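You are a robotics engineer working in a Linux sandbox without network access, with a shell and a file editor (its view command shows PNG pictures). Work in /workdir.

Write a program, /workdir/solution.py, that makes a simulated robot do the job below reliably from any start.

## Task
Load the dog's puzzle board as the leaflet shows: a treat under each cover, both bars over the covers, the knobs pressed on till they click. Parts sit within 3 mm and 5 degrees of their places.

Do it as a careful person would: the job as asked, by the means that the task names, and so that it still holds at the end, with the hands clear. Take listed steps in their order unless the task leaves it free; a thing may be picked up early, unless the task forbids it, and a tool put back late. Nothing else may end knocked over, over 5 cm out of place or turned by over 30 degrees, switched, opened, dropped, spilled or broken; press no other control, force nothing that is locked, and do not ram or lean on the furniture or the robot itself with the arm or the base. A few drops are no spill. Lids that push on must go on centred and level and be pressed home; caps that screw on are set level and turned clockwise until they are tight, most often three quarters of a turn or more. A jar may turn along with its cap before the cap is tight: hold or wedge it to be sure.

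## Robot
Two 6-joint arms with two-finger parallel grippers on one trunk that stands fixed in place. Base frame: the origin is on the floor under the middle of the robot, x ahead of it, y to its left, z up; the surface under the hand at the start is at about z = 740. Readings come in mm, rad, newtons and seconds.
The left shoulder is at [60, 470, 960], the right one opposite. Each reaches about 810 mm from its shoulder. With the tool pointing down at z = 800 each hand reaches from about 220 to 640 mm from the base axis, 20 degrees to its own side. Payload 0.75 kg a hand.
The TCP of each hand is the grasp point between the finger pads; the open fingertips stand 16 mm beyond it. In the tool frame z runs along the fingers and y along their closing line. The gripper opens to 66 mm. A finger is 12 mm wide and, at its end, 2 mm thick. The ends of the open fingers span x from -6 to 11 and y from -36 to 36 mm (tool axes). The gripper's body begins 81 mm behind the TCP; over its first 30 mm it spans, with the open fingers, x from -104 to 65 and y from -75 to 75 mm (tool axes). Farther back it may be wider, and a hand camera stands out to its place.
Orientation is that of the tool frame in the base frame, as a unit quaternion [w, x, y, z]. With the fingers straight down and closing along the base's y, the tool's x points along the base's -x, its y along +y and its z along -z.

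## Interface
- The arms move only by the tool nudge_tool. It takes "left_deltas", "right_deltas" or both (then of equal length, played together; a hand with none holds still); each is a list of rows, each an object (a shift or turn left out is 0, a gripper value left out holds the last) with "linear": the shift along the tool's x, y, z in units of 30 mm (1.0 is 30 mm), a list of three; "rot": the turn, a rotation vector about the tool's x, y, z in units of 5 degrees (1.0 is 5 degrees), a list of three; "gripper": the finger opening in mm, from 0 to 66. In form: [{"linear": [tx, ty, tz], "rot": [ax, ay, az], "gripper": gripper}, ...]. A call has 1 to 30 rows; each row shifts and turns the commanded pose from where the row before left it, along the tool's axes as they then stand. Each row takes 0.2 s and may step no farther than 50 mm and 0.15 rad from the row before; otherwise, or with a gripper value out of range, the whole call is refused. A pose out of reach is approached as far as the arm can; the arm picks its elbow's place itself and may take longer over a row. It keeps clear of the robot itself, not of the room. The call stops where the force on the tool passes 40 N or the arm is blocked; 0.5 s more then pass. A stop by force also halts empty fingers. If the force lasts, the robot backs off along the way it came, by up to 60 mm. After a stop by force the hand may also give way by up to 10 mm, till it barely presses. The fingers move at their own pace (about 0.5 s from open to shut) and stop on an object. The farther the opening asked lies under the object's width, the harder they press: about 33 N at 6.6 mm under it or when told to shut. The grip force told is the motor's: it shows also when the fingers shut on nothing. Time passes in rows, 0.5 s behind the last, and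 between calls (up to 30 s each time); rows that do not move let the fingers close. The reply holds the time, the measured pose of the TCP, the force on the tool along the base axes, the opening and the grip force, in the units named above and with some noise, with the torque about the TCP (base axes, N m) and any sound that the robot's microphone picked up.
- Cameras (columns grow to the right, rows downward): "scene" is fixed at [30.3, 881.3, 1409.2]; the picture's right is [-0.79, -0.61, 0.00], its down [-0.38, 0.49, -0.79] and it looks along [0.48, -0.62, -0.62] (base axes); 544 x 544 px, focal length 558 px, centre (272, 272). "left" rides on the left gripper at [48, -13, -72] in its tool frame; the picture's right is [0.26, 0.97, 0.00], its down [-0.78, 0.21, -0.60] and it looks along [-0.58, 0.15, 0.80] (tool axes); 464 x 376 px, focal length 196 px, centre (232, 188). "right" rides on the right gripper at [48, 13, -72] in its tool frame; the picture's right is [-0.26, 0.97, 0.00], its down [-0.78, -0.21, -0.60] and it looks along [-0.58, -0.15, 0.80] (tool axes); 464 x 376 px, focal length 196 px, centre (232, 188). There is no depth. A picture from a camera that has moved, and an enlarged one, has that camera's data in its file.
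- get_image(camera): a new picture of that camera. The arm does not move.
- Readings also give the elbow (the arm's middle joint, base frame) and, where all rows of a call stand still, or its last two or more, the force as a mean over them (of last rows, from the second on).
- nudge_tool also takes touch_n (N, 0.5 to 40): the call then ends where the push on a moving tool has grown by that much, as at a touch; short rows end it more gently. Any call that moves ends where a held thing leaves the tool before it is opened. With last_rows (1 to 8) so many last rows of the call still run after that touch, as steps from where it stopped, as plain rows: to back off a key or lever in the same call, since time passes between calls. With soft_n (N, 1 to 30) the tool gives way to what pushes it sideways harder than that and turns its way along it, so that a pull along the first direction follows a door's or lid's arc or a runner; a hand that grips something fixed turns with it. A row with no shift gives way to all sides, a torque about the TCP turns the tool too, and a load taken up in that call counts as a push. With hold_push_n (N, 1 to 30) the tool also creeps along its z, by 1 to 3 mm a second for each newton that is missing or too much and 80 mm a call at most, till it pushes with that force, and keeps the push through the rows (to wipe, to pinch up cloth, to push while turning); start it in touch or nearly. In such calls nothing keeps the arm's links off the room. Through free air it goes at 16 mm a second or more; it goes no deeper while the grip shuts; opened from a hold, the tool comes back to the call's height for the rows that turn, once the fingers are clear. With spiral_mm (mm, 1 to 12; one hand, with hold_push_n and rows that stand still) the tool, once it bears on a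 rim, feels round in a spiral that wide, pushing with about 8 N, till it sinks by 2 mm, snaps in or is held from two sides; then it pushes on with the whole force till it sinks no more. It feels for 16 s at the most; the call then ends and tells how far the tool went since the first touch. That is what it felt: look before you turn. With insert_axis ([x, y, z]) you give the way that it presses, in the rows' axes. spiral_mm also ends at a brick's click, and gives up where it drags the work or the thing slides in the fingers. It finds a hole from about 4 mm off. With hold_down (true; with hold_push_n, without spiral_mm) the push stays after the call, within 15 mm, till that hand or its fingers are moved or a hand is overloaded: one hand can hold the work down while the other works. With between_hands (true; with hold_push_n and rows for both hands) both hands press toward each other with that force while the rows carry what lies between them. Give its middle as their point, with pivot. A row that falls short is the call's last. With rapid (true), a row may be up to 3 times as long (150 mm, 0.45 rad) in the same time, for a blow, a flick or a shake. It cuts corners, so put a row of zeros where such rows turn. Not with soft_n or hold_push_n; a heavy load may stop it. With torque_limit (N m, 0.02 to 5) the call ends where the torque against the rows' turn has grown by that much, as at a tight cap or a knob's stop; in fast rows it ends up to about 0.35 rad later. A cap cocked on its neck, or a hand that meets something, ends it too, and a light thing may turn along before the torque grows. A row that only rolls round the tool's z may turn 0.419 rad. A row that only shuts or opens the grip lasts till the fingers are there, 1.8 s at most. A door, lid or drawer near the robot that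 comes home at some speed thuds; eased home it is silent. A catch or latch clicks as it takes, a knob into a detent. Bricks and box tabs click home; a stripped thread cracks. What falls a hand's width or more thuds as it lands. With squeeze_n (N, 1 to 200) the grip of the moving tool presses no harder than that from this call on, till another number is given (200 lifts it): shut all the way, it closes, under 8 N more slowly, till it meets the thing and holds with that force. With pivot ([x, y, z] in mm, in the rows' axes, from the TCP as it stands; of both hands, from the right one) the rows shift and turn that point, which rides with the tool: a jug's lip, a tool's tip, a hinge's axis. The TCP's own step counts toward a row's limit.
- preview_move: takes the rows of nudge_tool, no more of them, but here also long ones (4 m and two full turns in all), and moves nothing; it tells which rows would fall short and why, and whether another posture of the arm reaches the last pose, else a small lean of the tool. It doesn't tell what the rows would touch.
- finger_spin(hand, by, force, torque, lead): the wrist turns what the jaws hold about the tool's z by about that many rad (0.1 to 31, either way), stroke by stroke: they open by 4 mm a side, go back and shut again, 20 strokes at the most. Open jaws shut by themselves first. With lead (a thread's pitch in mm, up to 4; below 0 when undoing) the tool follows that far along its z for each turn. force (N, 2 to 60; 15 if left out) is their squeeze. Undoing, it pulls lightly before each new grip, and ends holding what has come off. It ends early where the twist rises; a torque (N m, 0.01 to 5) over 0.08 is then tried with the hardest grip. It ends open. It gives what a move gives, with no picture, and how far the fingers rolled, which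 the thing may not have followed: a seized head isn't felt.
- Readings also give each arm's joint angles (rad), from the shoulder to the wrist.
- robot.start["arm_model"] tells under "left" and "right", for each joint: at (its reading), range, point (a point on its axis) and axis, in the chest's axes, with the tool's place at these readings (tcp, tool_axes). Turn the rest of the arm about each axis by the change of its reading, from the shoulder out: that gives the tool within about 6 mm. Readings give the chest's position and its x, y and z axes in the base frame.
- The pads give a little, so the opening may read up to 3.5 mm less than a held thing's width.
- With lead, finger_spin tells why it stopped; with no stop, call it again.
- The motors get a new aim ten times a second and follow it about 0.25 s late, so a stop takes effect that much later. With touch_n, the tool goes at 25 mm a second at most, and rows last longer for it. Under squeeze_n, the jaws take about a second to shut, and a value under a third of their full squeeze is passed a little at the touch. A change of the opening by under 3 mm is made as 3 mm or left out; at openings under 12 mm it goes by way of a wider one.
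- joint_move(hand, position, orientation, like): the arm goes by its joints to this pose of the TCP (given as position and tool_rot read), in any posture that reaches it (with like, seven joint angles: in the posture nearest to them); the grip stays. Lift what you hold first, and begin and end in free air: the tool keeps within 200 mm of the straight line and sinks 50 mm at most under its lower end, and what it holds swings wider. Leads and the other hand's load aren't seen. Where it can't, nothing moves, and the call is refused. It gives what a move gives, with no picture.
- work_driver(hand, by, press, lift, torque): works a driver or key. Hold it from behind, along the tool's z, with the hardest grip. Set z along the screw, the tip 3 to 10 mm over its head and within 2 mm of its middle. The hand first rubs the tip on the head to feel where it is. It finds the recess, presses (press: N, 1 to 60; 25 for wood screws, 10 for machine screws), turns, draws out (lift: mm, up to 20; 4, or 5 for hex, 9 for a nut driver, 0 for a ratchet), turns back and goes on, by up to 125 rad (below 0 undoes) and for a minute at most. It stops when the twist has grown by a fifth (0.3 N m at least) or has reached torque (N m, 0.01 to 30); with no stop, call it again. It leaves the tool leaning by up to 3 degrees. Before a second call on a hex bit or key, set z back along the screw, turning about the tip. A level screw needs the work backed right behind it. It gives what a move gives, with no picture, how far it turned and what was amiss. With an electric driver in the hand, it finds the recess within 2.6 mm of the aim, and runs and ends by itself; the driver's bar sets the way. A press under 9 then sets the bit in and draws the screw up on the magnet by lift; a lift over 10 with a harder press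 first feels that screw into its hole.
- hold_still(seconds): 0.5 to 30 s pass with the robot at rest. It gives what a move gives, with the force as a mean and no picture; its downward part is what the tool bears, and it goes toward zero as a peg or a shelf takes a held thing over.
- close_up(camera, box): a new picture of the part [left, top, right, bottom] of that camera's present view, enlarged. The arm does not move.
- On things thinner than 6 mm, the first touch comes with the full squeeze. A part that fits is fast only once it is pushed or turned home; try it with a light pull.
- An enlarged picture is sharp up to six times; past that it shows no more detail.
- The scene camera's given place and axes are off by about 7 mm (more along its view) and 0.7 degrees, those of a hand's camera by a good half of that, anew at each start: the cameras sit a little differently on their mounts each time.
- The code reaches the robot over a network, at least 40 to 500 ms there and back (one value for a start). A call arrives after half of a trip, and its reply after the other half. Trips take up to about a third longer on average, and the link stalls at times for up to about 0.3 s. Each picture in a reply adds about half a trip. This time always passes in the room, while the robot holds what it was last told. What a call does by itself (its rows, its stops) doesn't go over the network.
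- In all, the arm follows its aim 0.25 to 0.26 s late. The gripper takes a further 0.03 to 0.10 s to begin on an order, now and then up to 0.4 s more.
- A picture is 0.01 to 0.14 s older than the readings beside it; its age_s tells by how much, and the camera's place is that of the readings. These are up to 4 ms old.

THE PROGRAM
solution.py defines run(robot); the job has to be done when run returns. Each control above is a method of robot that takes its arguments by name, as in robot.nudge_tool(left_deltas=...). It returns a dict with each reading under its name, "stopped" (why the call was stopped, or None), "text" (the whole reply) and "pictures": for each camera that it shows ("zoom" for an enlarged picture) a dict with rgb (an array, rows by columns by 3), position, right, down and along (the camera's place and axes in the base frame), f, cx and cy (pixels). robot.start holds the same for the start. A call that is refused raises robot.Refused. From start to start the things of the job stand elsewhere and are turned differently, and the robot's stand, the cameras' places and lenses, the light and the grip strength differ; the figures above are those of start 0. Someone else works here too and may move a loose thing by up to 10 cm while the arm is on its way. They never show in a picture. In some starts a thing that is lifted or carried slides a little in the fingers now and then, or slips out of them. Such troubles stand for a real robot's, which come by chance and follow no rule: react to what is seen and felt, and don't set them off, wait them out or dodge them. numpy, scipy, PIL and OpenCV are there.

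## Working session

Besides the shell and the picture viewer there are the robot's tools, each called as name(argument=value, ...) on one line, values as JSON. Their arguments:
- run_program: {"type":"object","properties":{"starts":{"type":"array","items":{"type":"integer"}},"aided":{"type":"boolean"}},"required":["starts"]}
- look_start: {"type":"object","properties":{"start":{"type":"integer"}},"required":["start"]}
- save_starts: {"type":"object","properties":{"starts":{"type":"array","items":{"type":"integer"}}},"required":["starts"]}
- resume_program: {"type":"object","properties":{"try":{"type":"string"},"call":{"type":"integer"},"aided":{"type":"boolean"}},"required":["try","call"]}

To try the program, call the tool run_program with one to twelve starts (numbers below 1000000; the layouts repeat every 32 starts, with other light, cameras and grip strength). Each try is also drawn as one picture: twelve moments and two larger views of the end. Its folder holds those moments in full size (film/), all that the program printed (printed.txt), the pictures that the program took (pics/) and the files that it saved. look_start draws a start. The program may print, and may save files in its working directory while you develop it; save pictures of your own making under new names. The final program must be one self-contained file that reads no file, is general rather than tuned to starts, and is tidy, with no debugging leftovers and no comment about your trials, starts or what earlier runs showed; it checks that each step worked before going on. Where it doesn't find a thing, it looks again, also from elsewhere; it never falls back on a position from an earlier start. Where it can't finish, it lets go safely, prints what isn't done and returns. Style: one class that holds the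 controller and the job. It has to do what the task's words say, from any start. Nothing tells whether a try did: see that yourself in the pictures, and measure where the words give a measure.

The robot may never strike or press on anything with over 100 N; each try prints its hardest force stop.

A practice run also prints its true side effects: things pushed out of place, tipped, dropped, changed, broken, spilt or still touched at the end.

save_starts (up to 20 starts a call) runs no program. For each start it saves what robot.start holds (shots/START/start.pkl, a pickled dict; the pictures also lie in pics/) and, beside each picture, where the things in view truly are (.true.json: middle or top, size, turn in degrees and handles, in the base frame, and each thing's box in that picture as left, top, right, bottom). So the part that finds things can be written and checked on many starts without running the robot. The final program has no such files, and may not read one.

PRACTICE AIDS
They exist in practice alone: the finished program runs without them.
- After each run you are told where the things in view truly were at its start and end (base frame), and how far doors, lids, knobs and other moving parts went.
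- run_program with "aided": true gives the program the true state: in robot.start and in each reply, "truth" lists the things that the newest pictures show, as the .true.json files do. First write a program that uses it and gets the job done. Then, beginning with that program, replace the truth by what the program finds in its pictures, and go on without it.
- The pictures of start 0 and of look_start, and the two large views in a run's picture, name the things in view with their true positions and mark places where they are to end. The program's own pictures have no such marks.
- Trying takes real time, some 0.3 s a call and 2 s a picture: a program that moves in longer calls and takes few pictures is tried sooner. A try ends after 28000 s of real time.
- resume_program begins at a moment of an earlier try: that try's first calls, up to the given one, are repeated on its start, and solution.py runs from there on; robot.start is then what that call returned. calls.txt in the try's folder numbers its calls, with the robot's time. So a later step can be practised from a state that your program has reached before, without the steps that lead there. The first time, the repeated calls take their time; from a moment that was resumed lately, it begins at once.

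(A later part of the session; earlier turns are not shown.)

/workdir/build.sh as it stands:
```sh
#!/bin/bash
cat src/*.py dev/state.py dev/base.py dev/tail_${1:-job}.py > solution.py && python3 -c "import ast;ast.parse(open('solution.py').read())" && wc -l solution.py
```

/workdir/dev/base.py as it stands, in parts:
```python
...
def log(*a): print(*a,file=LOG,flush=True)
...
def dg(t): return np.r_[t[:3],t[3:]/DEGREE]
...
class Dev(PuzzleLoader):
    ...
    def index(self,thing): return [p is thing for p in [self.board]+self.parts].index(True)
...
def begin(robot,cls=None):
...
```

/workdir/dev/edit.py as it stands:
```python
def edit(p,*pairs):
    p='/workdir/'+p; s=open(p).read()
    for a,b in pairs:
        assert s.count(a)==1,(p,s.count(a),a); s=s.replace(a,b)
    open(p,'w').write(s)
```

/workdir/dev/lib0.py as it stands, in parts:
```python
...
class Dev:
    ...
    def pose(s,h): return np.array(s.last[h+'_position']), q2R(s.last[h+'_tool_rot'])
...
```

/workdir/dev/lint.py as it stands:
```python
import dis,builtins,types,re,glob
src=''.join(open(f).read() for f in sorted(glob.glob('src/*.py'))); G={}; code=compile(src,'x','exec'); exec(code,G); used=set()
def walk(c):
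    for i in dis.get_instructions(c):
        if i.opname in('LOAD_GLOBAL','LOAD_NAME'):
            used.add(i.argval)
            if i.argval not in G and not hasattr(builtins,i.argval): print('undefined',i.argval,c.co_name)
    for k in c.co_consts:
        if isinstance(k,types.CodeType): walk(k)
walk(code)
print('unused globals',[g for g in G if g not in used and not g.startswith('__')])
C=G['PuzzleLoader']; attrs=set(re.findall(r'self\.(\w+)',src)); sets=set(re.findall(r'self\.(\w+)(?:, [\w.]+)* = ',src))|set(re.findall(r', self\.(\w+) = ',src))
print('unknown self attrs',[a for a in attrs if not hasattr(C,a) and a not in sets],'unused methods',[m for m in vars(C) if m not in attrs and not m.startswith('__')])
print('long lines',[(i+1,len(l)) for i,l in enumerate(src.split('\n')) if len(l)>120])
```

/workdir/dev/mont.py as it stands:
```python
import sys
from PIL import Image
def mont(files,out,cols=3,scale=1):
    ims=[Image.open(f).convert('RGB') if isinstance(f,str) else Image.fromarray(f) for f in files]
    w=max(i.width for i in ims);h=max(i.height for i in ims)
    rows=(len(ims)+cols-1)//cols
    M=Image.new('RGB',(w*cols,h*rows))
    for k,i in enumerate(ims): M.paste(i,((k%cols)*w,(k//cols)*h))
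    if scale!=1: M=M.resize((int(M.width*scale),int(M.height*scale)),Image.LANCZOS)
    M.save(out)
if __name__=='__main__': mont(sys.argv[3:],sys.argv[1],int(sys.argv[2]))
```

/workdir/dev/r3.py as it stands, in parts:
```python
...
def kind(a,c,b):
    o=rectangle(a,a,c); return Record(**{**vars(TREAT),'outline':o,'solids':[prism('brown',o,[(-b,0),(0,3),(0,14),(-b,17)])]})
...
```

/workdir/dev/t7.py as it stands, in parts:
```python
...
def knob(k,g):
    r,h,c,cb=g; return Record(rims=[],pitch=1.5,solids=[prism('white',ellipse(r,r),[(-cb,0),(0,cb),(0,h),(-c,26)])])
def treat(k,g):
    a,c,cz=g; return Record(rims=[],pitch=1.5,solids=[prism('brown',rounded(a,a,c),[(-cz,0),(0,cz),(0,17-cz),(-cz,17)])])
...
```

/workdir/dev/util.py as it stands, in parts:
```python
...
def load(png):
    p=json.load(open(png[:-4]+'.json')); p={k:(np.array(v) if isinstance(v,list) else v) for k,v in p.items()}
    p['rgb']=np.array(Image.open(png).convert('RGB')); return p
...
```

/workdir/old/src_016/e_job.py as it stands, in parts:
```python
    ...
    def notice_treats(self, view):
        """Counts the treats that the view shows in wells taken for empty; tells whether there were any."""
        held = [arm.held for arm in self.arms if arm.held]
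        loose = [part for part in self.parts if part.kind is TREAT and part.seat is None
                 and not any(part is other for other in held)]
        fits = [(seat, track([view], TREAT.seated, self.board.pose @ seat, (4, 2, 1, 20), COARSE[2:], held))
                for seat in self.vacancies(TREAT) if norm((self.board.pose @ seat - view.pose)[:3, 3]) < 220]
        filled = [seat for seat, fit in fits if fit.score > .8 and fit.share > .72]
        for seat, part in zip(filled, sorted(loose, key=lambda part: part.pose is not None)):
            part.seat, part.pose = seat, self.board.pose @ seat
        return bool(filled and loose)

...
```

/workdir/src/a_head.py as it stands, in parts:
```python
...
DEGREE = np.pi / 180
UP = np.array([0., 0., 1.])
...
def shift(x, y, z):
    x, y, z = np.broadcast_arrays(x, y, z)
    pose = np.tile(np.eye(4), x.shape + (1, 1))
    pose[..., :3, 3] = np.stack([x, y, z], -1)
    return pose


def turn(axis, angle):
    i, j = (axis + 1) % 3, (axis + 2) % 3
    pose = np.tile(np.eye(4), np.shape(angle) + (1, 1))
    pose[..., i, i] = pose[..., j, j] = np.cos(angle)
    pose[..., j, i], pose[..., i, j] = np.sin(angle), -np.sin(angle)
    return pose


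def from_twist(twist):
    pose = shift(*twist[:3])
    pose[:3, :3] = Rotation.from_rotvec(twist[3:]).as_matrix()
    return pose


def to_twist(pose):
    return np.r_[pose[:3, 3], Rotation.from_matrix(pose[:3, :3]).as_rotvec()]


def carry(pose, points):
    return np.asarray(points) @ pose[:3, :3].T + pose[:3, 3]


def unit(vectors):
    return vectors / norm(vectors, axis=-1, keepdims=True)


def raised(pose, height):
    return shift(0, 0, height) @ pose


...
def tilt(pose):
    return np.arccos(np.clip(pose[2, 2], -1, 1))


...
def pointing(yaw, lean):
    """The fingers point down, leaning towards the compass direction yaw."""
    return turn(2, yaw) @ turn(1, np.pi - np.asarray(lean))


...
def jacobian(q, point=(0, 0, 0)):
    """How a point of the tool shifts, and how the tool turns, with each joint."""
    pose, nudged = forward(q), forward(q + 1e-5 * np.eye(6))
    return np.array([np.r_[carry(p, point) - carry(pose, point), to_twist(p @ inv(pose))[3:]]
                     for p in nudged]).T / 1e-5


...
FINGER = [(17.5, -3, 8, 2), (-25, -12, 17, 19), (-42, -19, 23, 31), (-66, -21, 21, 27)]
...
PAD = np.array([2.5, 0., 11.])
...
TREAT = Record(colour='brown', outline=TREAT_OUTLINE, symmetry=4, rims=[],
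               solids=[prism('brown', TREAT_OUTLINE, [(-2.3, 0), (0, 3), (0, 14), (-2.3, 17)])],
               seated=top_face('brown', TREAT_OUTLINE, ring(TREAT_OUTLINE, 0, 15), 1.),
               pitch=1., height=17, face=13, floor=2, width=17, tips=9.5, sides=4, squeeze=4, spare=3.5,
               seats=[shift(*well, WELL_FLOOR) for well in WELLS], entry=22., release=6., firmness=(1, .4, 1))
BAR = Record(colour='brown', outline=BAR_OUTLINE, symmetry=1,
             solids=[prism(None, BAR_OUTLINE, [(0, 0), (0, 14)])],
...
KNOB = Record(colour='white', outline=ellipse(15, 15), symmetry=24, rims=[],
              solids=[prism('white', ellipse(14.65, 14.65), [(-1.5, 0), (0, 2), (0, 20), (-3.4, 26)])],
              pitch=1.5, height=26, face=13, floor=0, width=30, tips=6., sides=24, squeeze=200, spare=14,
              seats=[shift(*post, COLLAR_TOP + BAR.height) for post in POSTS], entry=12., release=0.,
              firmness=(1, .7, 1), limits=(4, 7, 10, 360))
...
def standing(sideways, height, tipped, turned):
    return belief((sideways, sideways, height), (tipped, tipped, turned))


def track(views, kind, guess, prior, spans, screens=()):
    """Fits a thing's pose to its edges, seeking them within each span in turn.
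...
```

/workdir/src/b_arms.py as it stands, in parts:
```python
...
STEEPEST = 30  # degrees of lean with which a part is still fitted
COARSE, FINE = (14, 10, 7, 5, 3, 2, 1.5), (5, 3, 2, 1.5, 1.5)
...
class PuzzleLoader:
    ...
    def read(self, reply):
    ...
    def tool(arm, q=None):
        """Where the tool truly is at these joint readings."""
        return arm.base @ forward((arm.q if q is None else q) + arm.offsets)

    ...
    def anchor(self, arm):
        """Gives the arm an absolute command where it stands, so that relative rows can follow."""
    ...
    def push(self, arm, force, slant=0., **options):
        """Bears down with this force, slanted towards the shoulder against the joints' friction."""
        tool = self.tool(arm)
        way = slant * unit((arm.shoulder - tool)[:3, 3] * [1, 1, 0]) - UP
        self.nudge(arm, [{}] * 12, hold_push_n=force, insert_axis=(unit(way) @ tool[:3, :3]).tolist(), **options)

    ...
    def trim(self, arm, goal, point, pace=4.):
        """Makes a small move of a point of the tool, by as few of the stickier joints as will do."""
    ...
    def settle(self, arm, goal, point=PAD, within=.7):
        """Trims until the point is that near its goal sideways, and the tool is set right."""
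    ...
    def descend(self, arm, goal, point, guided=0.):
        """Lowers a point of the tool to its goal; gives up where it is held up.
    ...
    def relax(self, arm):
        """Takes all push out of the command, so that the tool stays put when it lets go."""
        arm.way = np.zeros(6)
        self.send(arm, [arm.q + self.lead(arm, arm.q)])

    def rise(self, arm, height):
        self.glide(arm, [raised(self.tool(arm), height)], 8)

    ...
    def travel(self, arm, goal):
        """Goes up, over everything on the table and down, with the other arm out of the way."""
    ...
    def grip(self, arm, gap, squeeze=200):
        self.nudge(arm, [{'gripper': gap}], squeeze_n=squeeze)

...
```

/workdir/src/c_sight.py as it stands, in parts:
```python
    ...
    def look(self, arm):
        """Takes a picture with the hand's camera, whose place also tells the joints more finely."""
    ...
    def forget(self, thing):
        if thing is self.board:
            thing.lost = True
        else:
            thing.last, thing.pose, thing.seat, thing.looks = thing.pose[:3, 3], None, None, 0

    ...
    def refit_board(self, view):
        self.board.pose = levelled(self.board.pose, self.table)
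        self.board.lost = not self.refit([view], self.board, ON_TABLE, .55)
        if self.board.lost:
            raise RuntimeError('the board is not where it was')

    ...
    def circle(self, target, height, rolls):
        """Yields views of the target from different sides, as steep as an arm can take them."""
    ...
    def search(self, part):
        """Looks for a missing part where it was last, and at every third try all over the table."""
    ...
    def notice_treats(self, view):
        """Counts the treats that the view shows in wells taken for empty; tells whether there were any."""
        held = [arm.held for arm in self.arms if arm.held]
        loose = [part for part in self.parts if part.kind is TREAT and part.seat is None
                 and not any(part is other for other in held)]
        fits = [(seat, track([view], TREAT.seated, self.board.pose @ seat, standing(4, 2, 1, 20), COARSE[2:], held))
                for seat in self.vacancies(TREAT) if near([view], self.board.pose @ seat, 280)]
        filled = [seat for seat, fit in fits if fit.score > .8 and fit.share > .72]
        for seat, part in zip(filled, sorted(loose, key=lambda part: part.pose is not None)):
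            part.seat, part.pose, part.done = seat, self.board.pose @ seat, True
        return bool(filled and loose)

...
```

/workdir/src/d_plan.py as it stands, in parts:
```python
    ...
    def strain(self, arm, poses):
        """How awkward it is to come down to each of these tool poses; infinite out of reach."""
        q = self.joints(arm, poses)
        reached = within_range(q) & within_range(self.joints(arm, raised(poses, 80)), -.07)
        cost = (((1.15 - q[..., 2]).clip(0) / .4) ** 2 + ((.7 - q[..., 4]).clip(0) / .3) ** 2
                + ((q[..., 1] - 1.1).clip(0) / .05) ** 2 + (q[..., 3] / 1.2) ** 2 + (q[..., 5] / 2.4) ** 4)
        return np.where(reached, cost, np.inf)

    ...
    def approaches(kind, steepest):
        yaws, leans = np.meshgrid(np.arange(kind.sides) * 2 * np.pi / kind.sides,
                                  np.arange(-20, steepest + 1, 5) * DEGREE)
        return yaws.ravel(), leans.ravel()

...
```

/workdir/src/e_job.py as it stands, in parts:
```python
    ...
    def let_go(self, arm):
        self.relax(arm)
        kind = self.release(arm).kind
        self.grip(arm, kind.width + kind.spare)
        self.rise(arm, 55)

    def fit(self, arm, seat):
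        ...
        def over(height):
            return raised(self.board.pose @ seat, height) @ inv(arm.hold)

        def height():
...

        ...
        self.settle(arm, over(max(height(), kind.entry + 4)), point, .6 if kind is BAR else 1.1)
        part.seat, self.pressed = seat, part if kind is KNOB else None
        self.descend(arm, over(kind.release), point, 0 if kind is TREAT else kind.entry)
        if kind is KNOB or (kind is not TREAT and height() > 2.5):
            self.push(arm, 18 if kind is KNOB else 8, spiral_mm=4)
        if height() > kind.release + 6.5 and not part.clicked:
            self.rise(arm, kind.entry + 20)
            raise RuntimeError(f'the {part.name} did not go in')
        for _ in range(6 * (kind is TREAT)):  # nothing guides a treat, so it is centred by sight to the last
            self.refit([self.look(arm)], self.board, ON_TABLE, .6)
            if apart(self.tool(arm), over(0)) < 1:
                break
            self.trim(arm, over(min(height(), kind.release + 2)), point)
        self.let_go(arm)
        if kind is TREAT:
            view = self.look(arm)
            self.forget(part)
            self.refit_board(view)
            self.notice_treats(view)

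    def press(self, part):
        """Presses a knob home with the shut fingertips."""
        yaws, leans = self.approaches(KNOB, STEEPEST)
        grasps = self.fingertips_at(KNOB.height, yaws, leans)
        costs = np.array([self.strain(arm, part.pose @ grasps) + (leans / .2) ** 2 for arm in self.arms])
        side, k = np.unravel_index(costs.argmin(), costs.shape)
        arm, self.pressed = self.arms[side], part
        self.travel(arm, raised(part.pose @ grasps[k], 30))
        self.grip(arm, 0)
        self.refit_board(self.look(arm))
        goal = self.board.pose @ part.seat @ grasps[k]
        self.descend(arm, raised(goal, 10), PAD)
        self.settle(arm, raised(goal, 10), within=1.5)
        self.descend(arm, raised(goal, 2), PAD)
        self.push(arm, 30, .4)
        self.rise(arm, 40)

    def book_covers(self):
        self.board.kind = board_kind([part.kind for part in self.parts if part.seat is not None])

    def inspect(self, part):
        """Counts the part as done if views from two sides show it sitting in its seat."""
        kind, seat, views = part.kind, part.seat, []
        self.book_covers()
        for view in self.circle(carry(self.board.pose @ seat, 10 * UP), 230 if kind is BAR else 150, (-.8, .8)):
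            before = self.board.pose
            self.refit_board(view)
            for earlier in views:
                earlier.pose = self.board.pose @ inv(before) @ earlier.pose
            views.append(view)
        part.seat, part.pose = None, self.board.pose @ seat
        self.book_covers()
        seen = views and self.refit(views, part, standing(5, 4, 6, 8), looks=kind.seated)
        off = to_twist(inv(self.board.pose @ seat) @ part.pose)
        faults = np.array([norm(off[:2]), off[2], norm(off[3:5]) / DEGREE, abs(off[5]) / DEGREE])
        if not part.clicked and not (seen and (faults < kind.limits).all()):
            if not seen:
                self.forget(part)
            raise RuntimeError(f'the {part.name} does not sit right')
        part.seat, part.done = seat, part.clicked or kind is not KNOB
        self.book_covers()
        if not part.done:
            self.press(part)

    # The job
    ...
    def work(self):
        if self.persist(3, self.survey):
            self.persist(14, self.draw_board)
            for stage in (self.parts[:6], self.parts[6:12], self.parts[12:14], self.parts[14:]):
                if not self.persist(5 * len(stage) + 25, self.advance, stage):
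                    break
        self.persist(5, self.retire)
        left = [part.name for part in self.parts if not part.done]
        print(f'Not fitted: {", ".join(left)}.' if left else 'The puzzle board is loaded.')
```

View /workdir/start0/pics/000_scene.png

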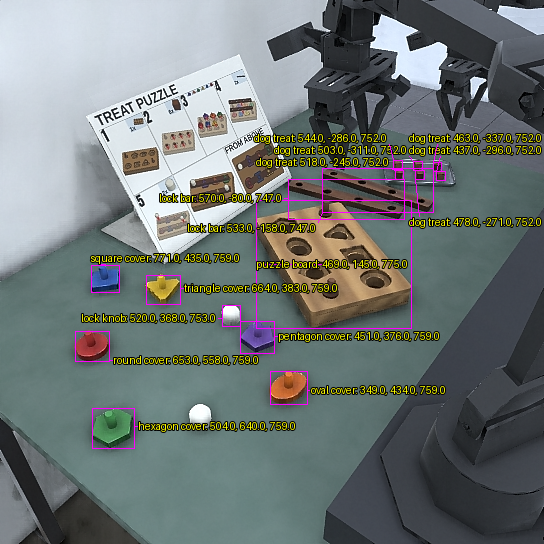

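```bash
cd /workdir && grep -h WELL runs/02[34]*/log.txt | awk '{print}' | python3 -c "
import sys,re,numpy as np
R=[]
for l in sys.stdin:
    m=re.search(r'score (\S+) share (\S+) \[(.*?)\]',l); R.append([float(m[1]),float(m[2]),*map(float,m[3].split())])
R=np.array(R); R=R[R[:,0]>.8]; print(len(R)); print(np.sort(abs(R[:,7])).round(1)); print(np.sort(np.hypot(R[:,2],R[:,3])).round(1)); print(np.sort(R[:,1]))
"; cat dev/replay.py dev/show.py dev/resume.py; python3 - <<'E'
import json
d=json.load(open('/workdir/shots/0/pics/000_scene.true.json'))
L=d if isinstance(d,list) else d.get('things',d)
for t in L[15:]: print(t)
if not isinstance(d,list): print({k:v for k,v in d.items() if k!='things'})
E
```

```text
66
[0.  0.1 0.1 0.2 0.2 0.2 0.2 0.2 0.3 0.3 0.3 0.4 0.4 0.4 0.5 0.5 0.6 0.6
 0.6 0.6 0.6 0.6 0.6 0.8 0.9 0.9 1.  1.  1.  1.  1.  1.1 1.1 1.2 1.2 1.2
 1.3 1.3 1.4 1.4 1.5 1.5 1.6 1.6 1.6 1.7 1.7 1.8 1.8 1.9 2.  2.1 2.1 2.1
 2.2 2.2 2.2 2.2 2.3 2.4 2.8 2.8 3.2 3.5 3.5 5.3]
[0.1 0.2 0.2 0.3 0.4 0.4 0.4 0.5 0.5 0.5 0.5 0.5 0.5 0.6 0.6 0.6 0.7 0.7
 0.7 0.7 0.7 0.8 0.9 0.9 0.9 1.  1.1 1.1 1.1 1.2 1.2 1.2 1.3 1.3 1.3 1.3
 1.4 1.4 1.6 1.6 1.6 1.6 1.7 1.7 1.8 1.9 2.  2.1 2.3 2.3 2.3 2.3 2.4 2.5
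 2.5 2.5 2.6 2.7 2.9 3.  3.1 3.1 3.3 3.6 4.  4.4]
[0.81 0.81 0.84 0.88 0.89 0.89 0.89 0.91 0.91 0.91 0.92 0.92 0.92 0.92
 0.92 0.92 0.92 0.94 0.94 0.94 0.94 0.94 0.94 0.94 0.94 0.94 0.95 0.95
 0.95 0.97 0.97 0.97 0.97 0.97 0.97 0.98 0.98 0.98 0.98 0.98 0.98 0.98
 0.98 0.98 1.   1.   1.   1.   1.   1.   1.   1.   1.   1.   1.   1.
 1.   1.   1.   1.   1.   1.   1.   1.   1.   1.  ]
import sys,pickle,glob,json; sys.path.insert(0,'dev'); sys.path.insert(0,'.')
from mont import mont
from PIL import Image
exec(compile(''.join(open(f).read() for f in sorted(glob.glob('src/*.py'))),'core','exec'))
np.set_printoptions(precision=2,suppress=True,linewidth=200)
class Fake:
    Refused=ValueError
    def __init__(s): s.start=pickle.load(open('shots/0/start.pkl','rb'))
def rundir(run): return glob.glob(f'runs/{run}*')[0] if not run.startswith('runs') else run
def restore(run):
    run=f'runs/{run}'; L=pickle.load(open(f'{run}/log.pkl','rb')); d=PuzzleLoader(Fake()); S=L['state']; d.run=run
    P=[d.board]+d.parts
    for p,t in zip(P,S['things']): vars(p).update(t)
    for a,o in zip(d.arms,S['arms']): vars(a).update(o); a.held=None
    d.table=S['table']; d.bare=np.unpackbits(S['bare'])[:d.bare.size].reshape(d.bare.shape)>0
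    d.V={o['n']:o for o in L['views']}
    files=sorted((f for f in glob.glob(f'{run}/pics/*.png') if '/000_' not in f),key=lambda f:int(f.split('/')[-1].split('_')[0]))
    for o,f in zip(L['views'][::-1],files[::-1]): o['file']=f
    return d,L
def getview(d,n):
    o=d.V[n]; rgb=np.array(Image.open(o['file']).convert('RGB'))
    v=Record(**o,raw=rgb,rgb=cv2.GaussianBlur(np.float32(rgb),(0,0),.7),arm=d.arms[o['hand']=='right']); d.orient(v)
    for p,t in zip([d.board]+d.parts,o['things']): p.pose,p.seat=t[1],t[2]
    d.board.kind=board_kind([p.kind for p in d.parts if p.seat is not None])
    return v
KINDS={'treat':TREAT,'bar':BAR,'knob':KNOB,**COVERS}
def scr(d,lst): return [Record(pose=p,kind=d.board.kind if n=='board' else KINDS[n]) for n,p in lst]
def overlay(v,kind=None,pose=None,screens=(),scale=1,im=None):
    if im is None:
        im=v.raw.copy(); im[cv2.morphologyEx(v.open,cv2.MORPH_GRADIENT,np.ones((2,2)))>0]=(255,255,0)
        im=cv2.resize(im,None,fx=scale,fy=scale,interpolation=cv2.INTER_CUBIC)
    if kind is not None:
        E=edges(v,kind,pose,1.5,screens)
        for e,u in zip(E,(pixels(v,carry(pose,E[:,:3]))+.5)*scale-.5):
            cv2.circle(im,(int(u[0]*16),int(u[1]*16)),14,(0,255,255) if e[8] and abs(e[6])<.5+.8*e[7] else (255,0,255),-1,cv2.LINE_AA,4)
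    return im
def fitpic(d,n,scale=2,crop=None):
    v=getview(d,n); im=overlay(v,scale=scale); P=[d.board]+d.parts
    for k,g,p,sp,sc in v.fits: im=overlay(v,P[k].kind,p,scr(d,sc),scale,im)
    if crop:
        k,g,p,sp,sc=next((f for f in v.fits if f[0]),v.fits[0]); c=np.int32(pixels(v,carry(p,[0,0,8]))*scale); h=crop*scale//2
        c=np.clip(c,h,np.array(im.shape[1::-1])-h); im=im[c[1]-h:c[1]+h,c[0]-h:c[0]+h].copy()
    cv2.putText(im,str(n),(4,16),0,.55,(255,255,255),2); return im
exec(open('dev/replay.py').read())
# usage: show.py run scale crop cols n...
d,L=restore(sys.argv[1]); sc,crop,cols=map(int,sys.argv[2:5])
mont([fitpic(d,int(n),sc,crop) for n in sys.argv[5:]],'tmp/a.png',cols)
import sys,pickle,zlib,base64
# usage: resume.py RUN n  (the last mark at or before n) | resume.py none
if sys.argv[1]=='none': open('dev/state.py','w').write('\nRESUME=None\n'); sys.exit()
L=pickle.load(open(f'runs/{sys.argv[1]}/log.pkl','rb'))
n,S=[m for m in L['marks'] if m[0]<=int(sys.argv[2])][-1]
model=pickle.load(open('shots/0/start.pkl','rb'))['arm_model']
open('dev/state.py','w').write('\nRESUME=%r\n'%base64.b64encode(zlib.compress(pickle.dumps((n,S,model)))).decode()); print('resume at call',n)
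{'name': 'lock knob', 'centre': [520.0, 368.0, 753.0], 'size': [30.0, 30.0, 26.0], 'yaw': -47.0, 'tilt': 0, 'foot_top_z': [740.0, 766.0], 'box': [222, 305, 240, 326]}
{'time_s': 0.0}
```

```bash
cd /workdir && cat > dev/tail_coax.py <<'E'
class Coax(Dev):
    def measure(self,part):
        seat=part.seat; views=[]
        for view in self.circle(carry(self.board.pose @ seat, 10 * UP), 150, (-.8, .8)):
            before = self.board.pose
            self.refit_board(view)
            for earlier in views: earlier.pose = self.board.pose @ inv(before) @ earlier.pose
            views.append(view)
        f=track(views,TREAT.seated,self.board.pose@seat,standing(4,1,1,20),COARSE[2:])
        off=dg(to_twist(inv(self.board.pose@seat)@f.pose)); T=self.robot.truth or []
        B=[t for t in T if 'board' in t['name']]; tr=None
        if B:
            P=shift(*B[0]['centre'][:2],740)@turn(2,B[0]['yaw']*DEGREE)@seat
            tr=min(((carry(inv(P),t['centre']),t['tilt'],(t['yaw']-B[0]['yaw']+45)%90-45) for t in T if 'dog treat' in t['name']),key=lambda c:norm(c[0]))
        log('MEASURE',seat[:2,3],f'{f.score:.2f}',off,'true',tr)
        return inv(self.board.pose)@f.pose
    def coax(self,part,now,want,depth):
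        way=(self.board.pose[:3,:3]@(want-now)[:3,3])*[1,1,0]
        yaws,leans=self.approaches(KNOB,STEEPEST)
        tips=np.c_[2.5-5.5*np.sign(leans)*-1*SIGN,0*leans,17.5+0*leans]
        spot=carry(self.board.pose@now,[0,0,17])-3*unit(way)
        tools=shift(*spot)@pointing(yaws,leans)@shift(*-tips.T)
        costs=np.array([self.strain(arm,tools)+(leans/.2)**2 for arm in self.arms])
        side,k=np.unravel_index(costs.argmin(),costs.shape); arm=self.arms[side]; tip=tips[k]
        goal=inv(self.board.pose)@tools[k]
        log('COAX',arm.hand,'lean',leans[k]/DEGREE,'way tool',way@tools[k][:3,:3],'depth',depth,'low',[carry(tools[k],[x,0,17.5])[2]-spot[2] for x in (-3,8)])
        self.travel(arm,raised(tools[k],35)); self.grip(arm,0); self.refit_board(self.look(arm))
        goal=self.board.pose@goal
        self.descend(arm,raised(goal,5),tip); self.settle(arm,raised(goal,5),tip,1.)
        self.trim(arm,raised(goal,-depth),tip)
        start=self.tool(arm); log('  pressed',carry(start,tip)-carry(goal,tip),arm.force)
        end=shift(*way)@start
        for _ in range(5):
            left=(carry(end,tip)-carry(self.tool(arm),tip))*[1,1,0]
            if left@unit(way)<.6: break
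            self.trim(arm,shift(*left)@self.tool(arm),tip)
        log('  slid',way,carry(self.tool(arm),tip)-carry(start,tip),arm.force)
        self.relax(arm); log('  relaxed',carry(self.tool(arm),tip)-carry(start,tip),arm.force)
        self.rise(arm,30)
SIGN=1
def run(robot):
    d=begin(robot,Coax); rng=np.random.default_rng(1)
    try:
        for arm in d.arms: d.anchor(arm)
        for k,p in enumerate(d.parts[:6]):
            now=d.measure(p)
            for depth in (3,6):
                off=(now-p.seat)[:2,3]
                want=p.seat if norm(off)>2.5 else shift(*(now[:3,3]+np.r_[3.5*unit(rng.normal(size=2)-off*.7),0]))
                log('WANT',(want-p.seat)[:2,3]); d.coax(p,now,want,depth); now=d.measure(p)
    except Exception as e: print('ERR',traceback.format_exc()[-900:]); log('ERR',e)
    end(d)
E
python3 - <<'E'
exec(open('/workdir/dev/replay.py').read())
for L in (-.3,.3): print(L,[carry(pointing(0,L),[x,0,17.5]) for x in (-3,8)])
E
python3 dev/resume.py 024_start13 9999; tail -3 runs/024_start13/calls.txt
```

```text
-0.3 [array([ -2.31,   0.  , -17.6 ]), array([-12.81,   0.  , -14.35])]
0.3 [array([  8.04,   0.  , -15.83]), array([ -2.47,   0.  , -19.08])]
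resume at call 242
241 432.2 s nudge_tool
242 432.3 s get_image
243 437.6 s nudge_tool
```

```bash
cd /workdir && ./build.sh coax
```

```text
1613 solution.py
```

resume_program(try="024_start13", call=242, aided=true)

```text
start 13: the program ran to its end; ended at 806 s after 252 calls; force stops 0; side effects: none; picture: runs/025_start13/film.png
truly, at the start (base frame, mm): puzzle board middle [489.0, 40.0, 775.0], turned -164.0 degrees; dog treat middle [398.0, -347.0, 752.0], turned -112.0 degrees; dog treat middle [375.0, -389.0, 752.0], turned -131.0 degrees; dog treat middle [440.0, -371.0, 752.0], turned -115.0 degrees; dog treat middle [417.0, -413.0, 752.0], turned -104.0 degrees; dog treat middle [482.0, -394.0, 752.0], turned -124.0 degrees; dog treat middle [459.0, -436.0, 752.0], turned -109.0 degrees; round cover middle [777.0, 332.0, 759.0], turned 47.0 degrees; square cover middle [712.0, 495.0, 759.0], turned 10.0 degrees; triangle cover middle [484.0, 364.0, 759.0], turned -19.0 degrees; hexagon cover middle [427.0, 253.0, 759.0], turned 35.0 degrees; oval cover middle [624.0, 342.0, 759.0], turned -63.0 degrees; pentagon cover middle [521.0, 510.0, 759.0], turned 1.0 degrees; lock bar middle [553.0, -185.0, 747.0], turned -8.0 degrees; lock bar middle [509.0, -252.0, 747.0], turned 179.0 degrees; lock knob middle [648.0, 243.0, 753.0], turned -113.0 degrees
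truly, at the end (base frame, mm): puzzle board middle [349.0, 10.0, 775.0], turned -179.0 degrees; dog treat middle [380.0, 55.0, 757.0], turned -88.0 degrees; dog treat middle [456.0, 57.0, 757.0], turned -178.0 degrees; dog treat middle [321.0, -34.0, 757.0], turned 0.0 degrees; dog treat middle [306.0, 54.0, 757.0], turned -90.0 degrees; dog treat middle [399.0, -35.0, 757.0], turned -89.0 degrees; dog treat middle [242.0, -34.0, 757.0], turned 0.0 degrees; round cover middle [777.0, 332.0, 759.0], turned 47.0 degrees; square cover middle [712.0, 495.0, 759.0], turned 10.0 degrees; triangle cover middle [484.0, 364.0, 759.0], turned -19.0 degrees; hexagon cover middle [427.0, 253.0, 759.0], turned 35.0 degrees; oval cover middle [624.0, 342.0, 759.0], turned -63.0 degrees; pentagon cover middle [521.0, 510.0, 759.0], turned 1.0 degrees; lock bar middle [553.0, -185.0, 747.0], turned -8.0 degrees; lock bar middle [509.0, -252.0, 747.0], turned 179.0 degrees; lock knob middle [648.0, 243.0, 753.0], turned -113.0 degrees
```

```bash
cd /workdir && cat runs/025_start13/printed.txt; grep -E "MEASURE|WANT|COAX|pressed|slid|relaxed|ERR|TEXT" runs/025_start13/log.txt | cut -c1-220
```

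```text
MEASURE [30.0 46.0] 0.97 [-1.3  1.3  0.1  0.1 -0.1 -1.1] true (array([-2.2,  1.5,  9.0]), 0, -1.0)
WANT [2.2 1.1]
COAX right lean 0.0 way tool [ 1.6  3.1 -0.0] depth 3 low [np.float64(0.0), np.float64(0.0)]
  pressed [-0.5 -0.1 -1.1] [-2.9 -5.3  6.3]
  slid [-3.5  0.1  0.0] [-3.0 -0.9 -0.0] [ 0.8 -1.7  5.3]
  relaxed [-3.2 -0.7  0.2] [ 0.4 -1.4  1.8]
MEASURE [30.0 46.0] 0.91 [ 1.6  1.5 -0.0  0.1  0.1  0.6] true (array([0.9, 2.5, 9.0]), 0, -1.0)
WANT [ 0.5 -1.8]
COAX right lean 0.0 way tool [-3.4  0.7  0.0] depth 6 low [np.float64(0.0), np.float64(0.0)]
  pressed [ 0.9  1.9 -1.5] [-0.5  1.3  4.0]
  slid [ 1.1  3.3 -0.0] [1.6 3.6 0.6] [-2.4 -5.8  4.8]
  relaxed [1.7 4.7 0.5] [1.8 3.1 0.0]
MEASURE [30.0 46.0] 0.90 [-0.7 -3.1  0.1  0.1 -0.0 -2.2] true (array([-1.2, -2.5,  9.0]), 0, -1.0)
MEASURE [-46.0  46.0] 0.87 [ 0.4  0.4  0.2  0.1  0.1 -0.9] true (array([-0.2,  0.8,  9.0]), 0, -2.0)
WANT [3.8 1.3]
COAX right lean 0.0 way tool [ 1.8  3.0 -0.0] depth 3 low [np.float64(0.0), np.float64(0.0)]
  pressed [ 0.4  1.0 -1.0] [-3.8 -6.0  1.0]
  slid [-3.4 -0.9  0.0] [-3.4 -0.3  0.1] [-1.2 -1.0  1.6]
  relaxed [-3.7 -0.4  0.2] [-0.2 -1.1  0.1]
MEASURE [-46.0  46.0] 0.84 [ 1.1  0.7  0.0  0.2  0.1 -1.4] true (array([0.8, 1.8, 9.0]), 0, 0.0)
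WANT [-2.3  0.9]
COAX right lean 0.0 way tool [-0.7 -3.4  0.0] depth 6 low [np.float64(0.0), np.float64(0.0)]
  pressed [ 0.7  1.4 -1.2] [-4.7 -5.7  6.1]
  slid [ 3.5 -0.2 -0.0] [ 3.3  0.9 -0.2] [-5.6 -4.5  6.8]
  relaxed [3.2 0.9 0.3] [1.0 0.3 5.1]
MEASURE [-46.0  46.0] 0.89 [-2.2 -0.6 -0.0  0.1 -0.1  0.7] true (array([-3.2, -0.1,  9.0]), 0, 0.0)
MEASURE [106.0  46.0] 0.90 [ 2.0  4.2  0.1 -0.1  0.1 -1.9] true (array([1.9, 5.1, 9.0]), 0, -2.0)
WANT [0.0 0.0]
COAX right lean 0.0 way tool [-4.6 -0.8  0.0] depth 3 low [np.float64(0.0), np.float64(0.0)]
  pressed [ 0.4  1.4 -1.3] [-0.4 -1.4  2.3]
  slid [ 1.9  4.3 -0.0] [2.2 5.7 0.2] [-2.4 -5.3  1.1]
  relaxed [2.3 5.9 0.4] [-0.2 -2.0 -0.8]
MEASURE [106.0  46.0] 0.91 [-0.4  0.7 -0.0 -0.0 -0.1 -0.6] true (array([-1.2,  1.2,  9.0]), 0, -1.0)
WANT [ 2.9 -0.4]
COAX right lean 0.0 way tool [-0.2  3.5  0.0] depth 6 low [np.float64(0.0), np.float64(0.0)]
  pressed [-0.3  1.9 -1.7] [-1.7 -4.2 11.5]
  slid [-3.3  1.1  0.0] [-3.2  1.6  0.1] [ 1.8 -1.0  6.1]
  relaxed [-3.2  1.5  0.6] [-2.0 -3.7 -0.1]
MEASURE [106.0  46.0] 0.94 [ 2.5 -3.9  0.2  0.1  0.0 -2.0] true (array([ 1.8, -3.9,  9.0]), 0, -1.0)
MEASURE [ 46.0 -46.0] 0.88 [-0.1  1.1  0.1  0.1  0.1 -0.0] true (array([-0.8,  1.2,  9.0]), 0, 0.0)
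WANT [ 1.5 -2.0]
COAX left lean 0.0 way tool [ 3.5  0.1 -0.0] depth 3 low [np.float64(0.0), np.float64(0.0)]
  pressed [-0.1  0.5 -1.9] [-1.0  3.5  5.6]
  slid [-1.7  3.1 -0.0] [-1.6  2.8  0.3] [ 2.7 -4.3 -0.3]
  relaxed [-2.1  3.0  0.2] [ 2.8 -4.2  3.3]
MEASURE [ 46.0 -46.0] 0.85 [ 1.7 -1.4 -0.3 -0.0  0.1  0.4] true (array([ 1.2, -0.8,  9.0]), 0, 0.0)
WANT [-1.5 -0.0]
COAX left lean 0.0 way tool [-2.8  2.1  0.0] depth 6 low [np.float64(0.0), np.float64(0.0)]
  pressed [ 0.4 -1.0 -1.6] [-0.8  1.3  5.8]
  slid [ 3.2 -1.3 -0.0] [ 5.4 -2.2 -0.0] [-1.9  1.9  6.6]
  relaxed [ 5.4 -2.6  1.2] [-0.6  1.1 -0.8]
MEASURE [ 46.0 -46.0] 0.91 [-3.5  0.7 -0.1 -0.0 -0.1 -0.2] true (array([-3.8,  1.3,  9.0]), 0, -1.0)
MEASURE [-30.0 -46.0] 0.98 [ 1.3  0.6 -0.1 -0.0 -0.0  1.4] true (array([1.2, 1.5, 9.0]), 0, 0.0)
WANT [-2.1  1.1]
COAX left lean 0.0 way tool [-2.8  2.1  0.0] depth 3 low [np.float64(0.0), np.float64(0.0)]
  pressed [ 1.3  0.2 -1.7] [-1.5  0.1  2.4]
  slid [ 3.5 -0.5 -0.0] [ 3.9 -1.9 -0.1] [-2.7  2.2  5.8]
  relaxed [ 3.6 -2.7  0.7] [-3.1  2.8 -0.9]
MEASURE [-30.0 -46.0] 0.90 [-2.1  2.6 -0.5 -0.1 -0.1 -1.2] true (array([-2.7,  3.6,  9.0]), 0, 1.0)
WANT [0.0 0.0]
COAX left lean 0.0 way tool [ 3.4  0.3 -0.0] depth 6 low [np.float64(0.0), np.float64(0.0)]
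  pressed [-1.1 -0.8 -2.0] [-0.8  0.2 12.2]
  slid [-2.1  2.6  0.0] [-1.8  2.7  0.4] [-0.7 -0.7  7.6]
  relaxed [-1.8  2.7  0.3] [ 3.6 -3.9  2.9]
MEASURE [-30.0 -46.0] 0.86 [-1.1  1.1 -0.6 -0.0  0.0  0.0] true (array([-1.8,  1.5,  9.0]), 0, 1.0)
MEASURE [-106.0  -46.0] 0.91 [ 0.7 -0.7 -0.2 -0.0 -0.1  1.3] true (array([ 0.2, -0.2,  9.0]), 0, 0.0)
WANT [-2.5  0.8]
COAX left lean 5.0 way tool [-3.3  1.2  0.3] depth 3 low [np.float64(0.9587131702242004), np.float64(0.0)]
  pressed [ 0.7  0.1 -1.3] [-0.8  1.3  4.2]
  slid [ 3.2 -1.5 -0.0] [ 2.9 -2.5  0.0] [-1.4 -0.5  4.7]
  relaxed [ 3.1 -3.8  2.0] [-3.7  4.0 -0.7]
MEASURE [-106.0  -46.0] 0.86 [-2.2  1.9 -0.2 -0.1 -0.1  0.4] true (array([-2.8,  2.9,  9.0]), 0, 1.0)
WANT [0.0 0.0]
COAX left lean 5.0 way tool [ 2.9 -0.2 -0.3] depth 6 low [np.float64(0.9587131702242004), np.float64(0.0)]
  pressed [-0.3 -0.4  1.5] [-8.8 10.0  8.7]
  slid [-2.2  1.9  0.0] [-2.5  2.2 -3.0] [-5.4  4.9  3.0]
  relaxed [-2.6  2.2 -3.3] [ 3.5 -3.6  2.0]
MEASURE [-106.0  -46.0] 0.85 [-1.4  0.4 -0.3 -0.0 -0.0  0.7] true (array([-1.8,  0.9,  9.0]), 0, 1.0)
```

```bash
cd /workdir && cp -r src old/src_025 && python3 - <<'E'
exec(open('dev/edit.py').read())
edit('src/a_head.py',
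("entry=22., release=6., firmness=(1, .4, 1))","entry=22., release=6.,\n               firmness=(1, .4, 1), limits=(2.1, 5, 15, 3.8))"))
edit('src/c_sight.py',
('''"""Counts the treats that the view shows in wells taken for empty; tells whether there were any."""''','''"""Books the treats that the view shows in wells taken for empty; tells whether there were any."""'''),
("part.seat, part.pose, part.done = seat, self.board.pose @ seat, True","part.seat, part.pose = seat, self.board.pose @ seat"))
s=open('src/e_job.py').read()
a=s.index("        for _ in range(6 * (kind is TREAT)):"); b=s.index("    def book_covers")
s=s[:a]+'''        if kind is TREAT:
            self.settle(arm, over(min(height(), kind.release + 2)), point, 1.1)
        self.let_go(arm)

    def hover(self, spot):
        """Brings shut fingertips just over this point of the board; gives the arm, its goal and their point."""
        yaws, leans = self.approaches(KNOB, STEEPEST)
        tips = np.c_[PAD[0] + 5.5 * (leans / .2).clip(-1, 1), 0 * leans, FINGER[0][0] + 0 * leans]
        touches = shift(*spot) @ pointing(yaws, leans) @ shift(*-tips.T)
        costs = np.array([self.strain(arm, self.board.pose @ touches) + (leans / .15) ** 2 for arm in self.arms])
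        side, k = np.unravel_index(costs.argmin(), costs.shape)
        arm = self.arms[side]
        self.travel(arm, raised(self.board.pose @ touches[k], 35))
        self.grip(arm, 0)
        self.refit_board(self.look(arm))
        goal = self.board.pose @ touches[k]
        self.descend(arm, raised(goal, 7), tips[k])
        self.settle(arm, raised(goal, 7), tips[k], 1.3)
        return arm, goal, tips[k]

    def press(self, knob):
        """Presses a knob home with the shut fingertips."""
        self.pressed = knob
        arm, goal, tip = self.hover(carry(knob.seat, KNOB.height * UP))
        self.descend(arm, raised(goal, 2), tip)
        self.push(arm, 30, .4)
        self.rise(arm, 40)

    def centre(self, treat, off):
        """Slides a treat to the middle of its well, with the fingertips resting on it and the wrist alone."""
        lying = treat.seat @ from_twist(off)
        way = (treat.seat - lying)[:3, 3] * [1, 1, 0]
        arm, goal, tip = self.hover(carry(lying, TREAT.height * UP) - way / max(1, norm(way) / 2))
        self.trim(arm, raised(goal, -4), tip)
        start, end = self.tool(arm), carry(self.tool(arm), tip) + self.board.pose[:3, :3] @ way
        for _ in range(6):
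            now = self.tool(arm)
            error = np.r_[(end - carry(now, tip))[:2], -off[5] - to_twist(now @ inv(start))[5]]
            if norm(error / [.6, .6, DEGREE]) < 1:
                break
            move = np.linalg.solve(jacobian(arm.q + arm.offsets, tip)[[0, 1, 5], 3:], .7 * error)
            self.trim(arm, self.tool(arm, arm.q + np.r_[0, 0, 0, move]), tip)
        self.rise(arm, 30)

'''+s[b:]
open('src/e_job.py','w').write(s)
edit('src/e_job.py',
('''        if not part.clicked and not (seen and (faults < kind.limits).all()):
            if not seen:
                self.forget(part)
            raise RuntimeError(f'the {part.name} does not sit right')
        part.seat, part.done = seat, part.clicked or kind is not KNOB
        self.book_covers()
        if not part.done:
            self.press(part)
''','''        right = part.clicked or (seen and (faults < kind.limits).all())
        if not (right or (seen and kind is TREAT)):
            if not seen:
                self.forget(part)
            raise RuntimeError(f'the {part.name} does not sit right')
        part.seat, part.misses = seat, part.misses + 1
        self.book_covers()
        if kind is KNOB and not part.clicked:
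            self.press(part)
        elif not right and part.misses < 8:
            self.centre(part, off)
        else:
            part.done = True
            if not right:
                print(f'A treat lies {faults[0]:.1f} mm and {faults[3]:.0f} degrees off in its well.')
'''),
("5 * len(stage) + 25","6 * len(stage) + 25"))
E
cat > dev/tail_coax.py <<'E'
class Sloppy(Dev):
    """Spoils each treat's place on purpose once it is in, so that the correction is exercised."""
    luck=np.random.default_rng(3)
    def advance(self,stage):
        if stage[0].kind is not TREAT: return True
        return super().advance(stage)
    def centre(self,treat,off):
        log(f'[{self.n}] CENTRE',treat.seat[:2,3],dg(off)); super().centre(treat,off)
    def hover(self,spot):
        r=super().hover(spot); log('   HOVER',r[0].hand,f'lean {180-tilt(r[1])/DEGREE:.0f}'); return r
    def inspect(self,part):
        if not hasattr(part,'spoilt'):
            part.spoilt=True; log('SPOIL'); self.centre(part,np.r_[4*unit(self.luck.normal(size=2)),0,0,0,self.luck.uniform(-8,8)*DEGREE])
        super().inspect(part)
def run(robot):
    d=begin(robot,Sloppy); t=time.process_time()
    try: d.work()
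    except Exception as e: print('ERR',traceback.format_exc()[-900:]); log('ERR',e)
    end(d)
E
python3 dev/resume.py none; ./build.sh coax; python3 dev/lint.py
```

```text
1603 solution.py
unused globals ['PuzzleLoader']
unknown self attrs [] unused methods ['work']
long lines []
```

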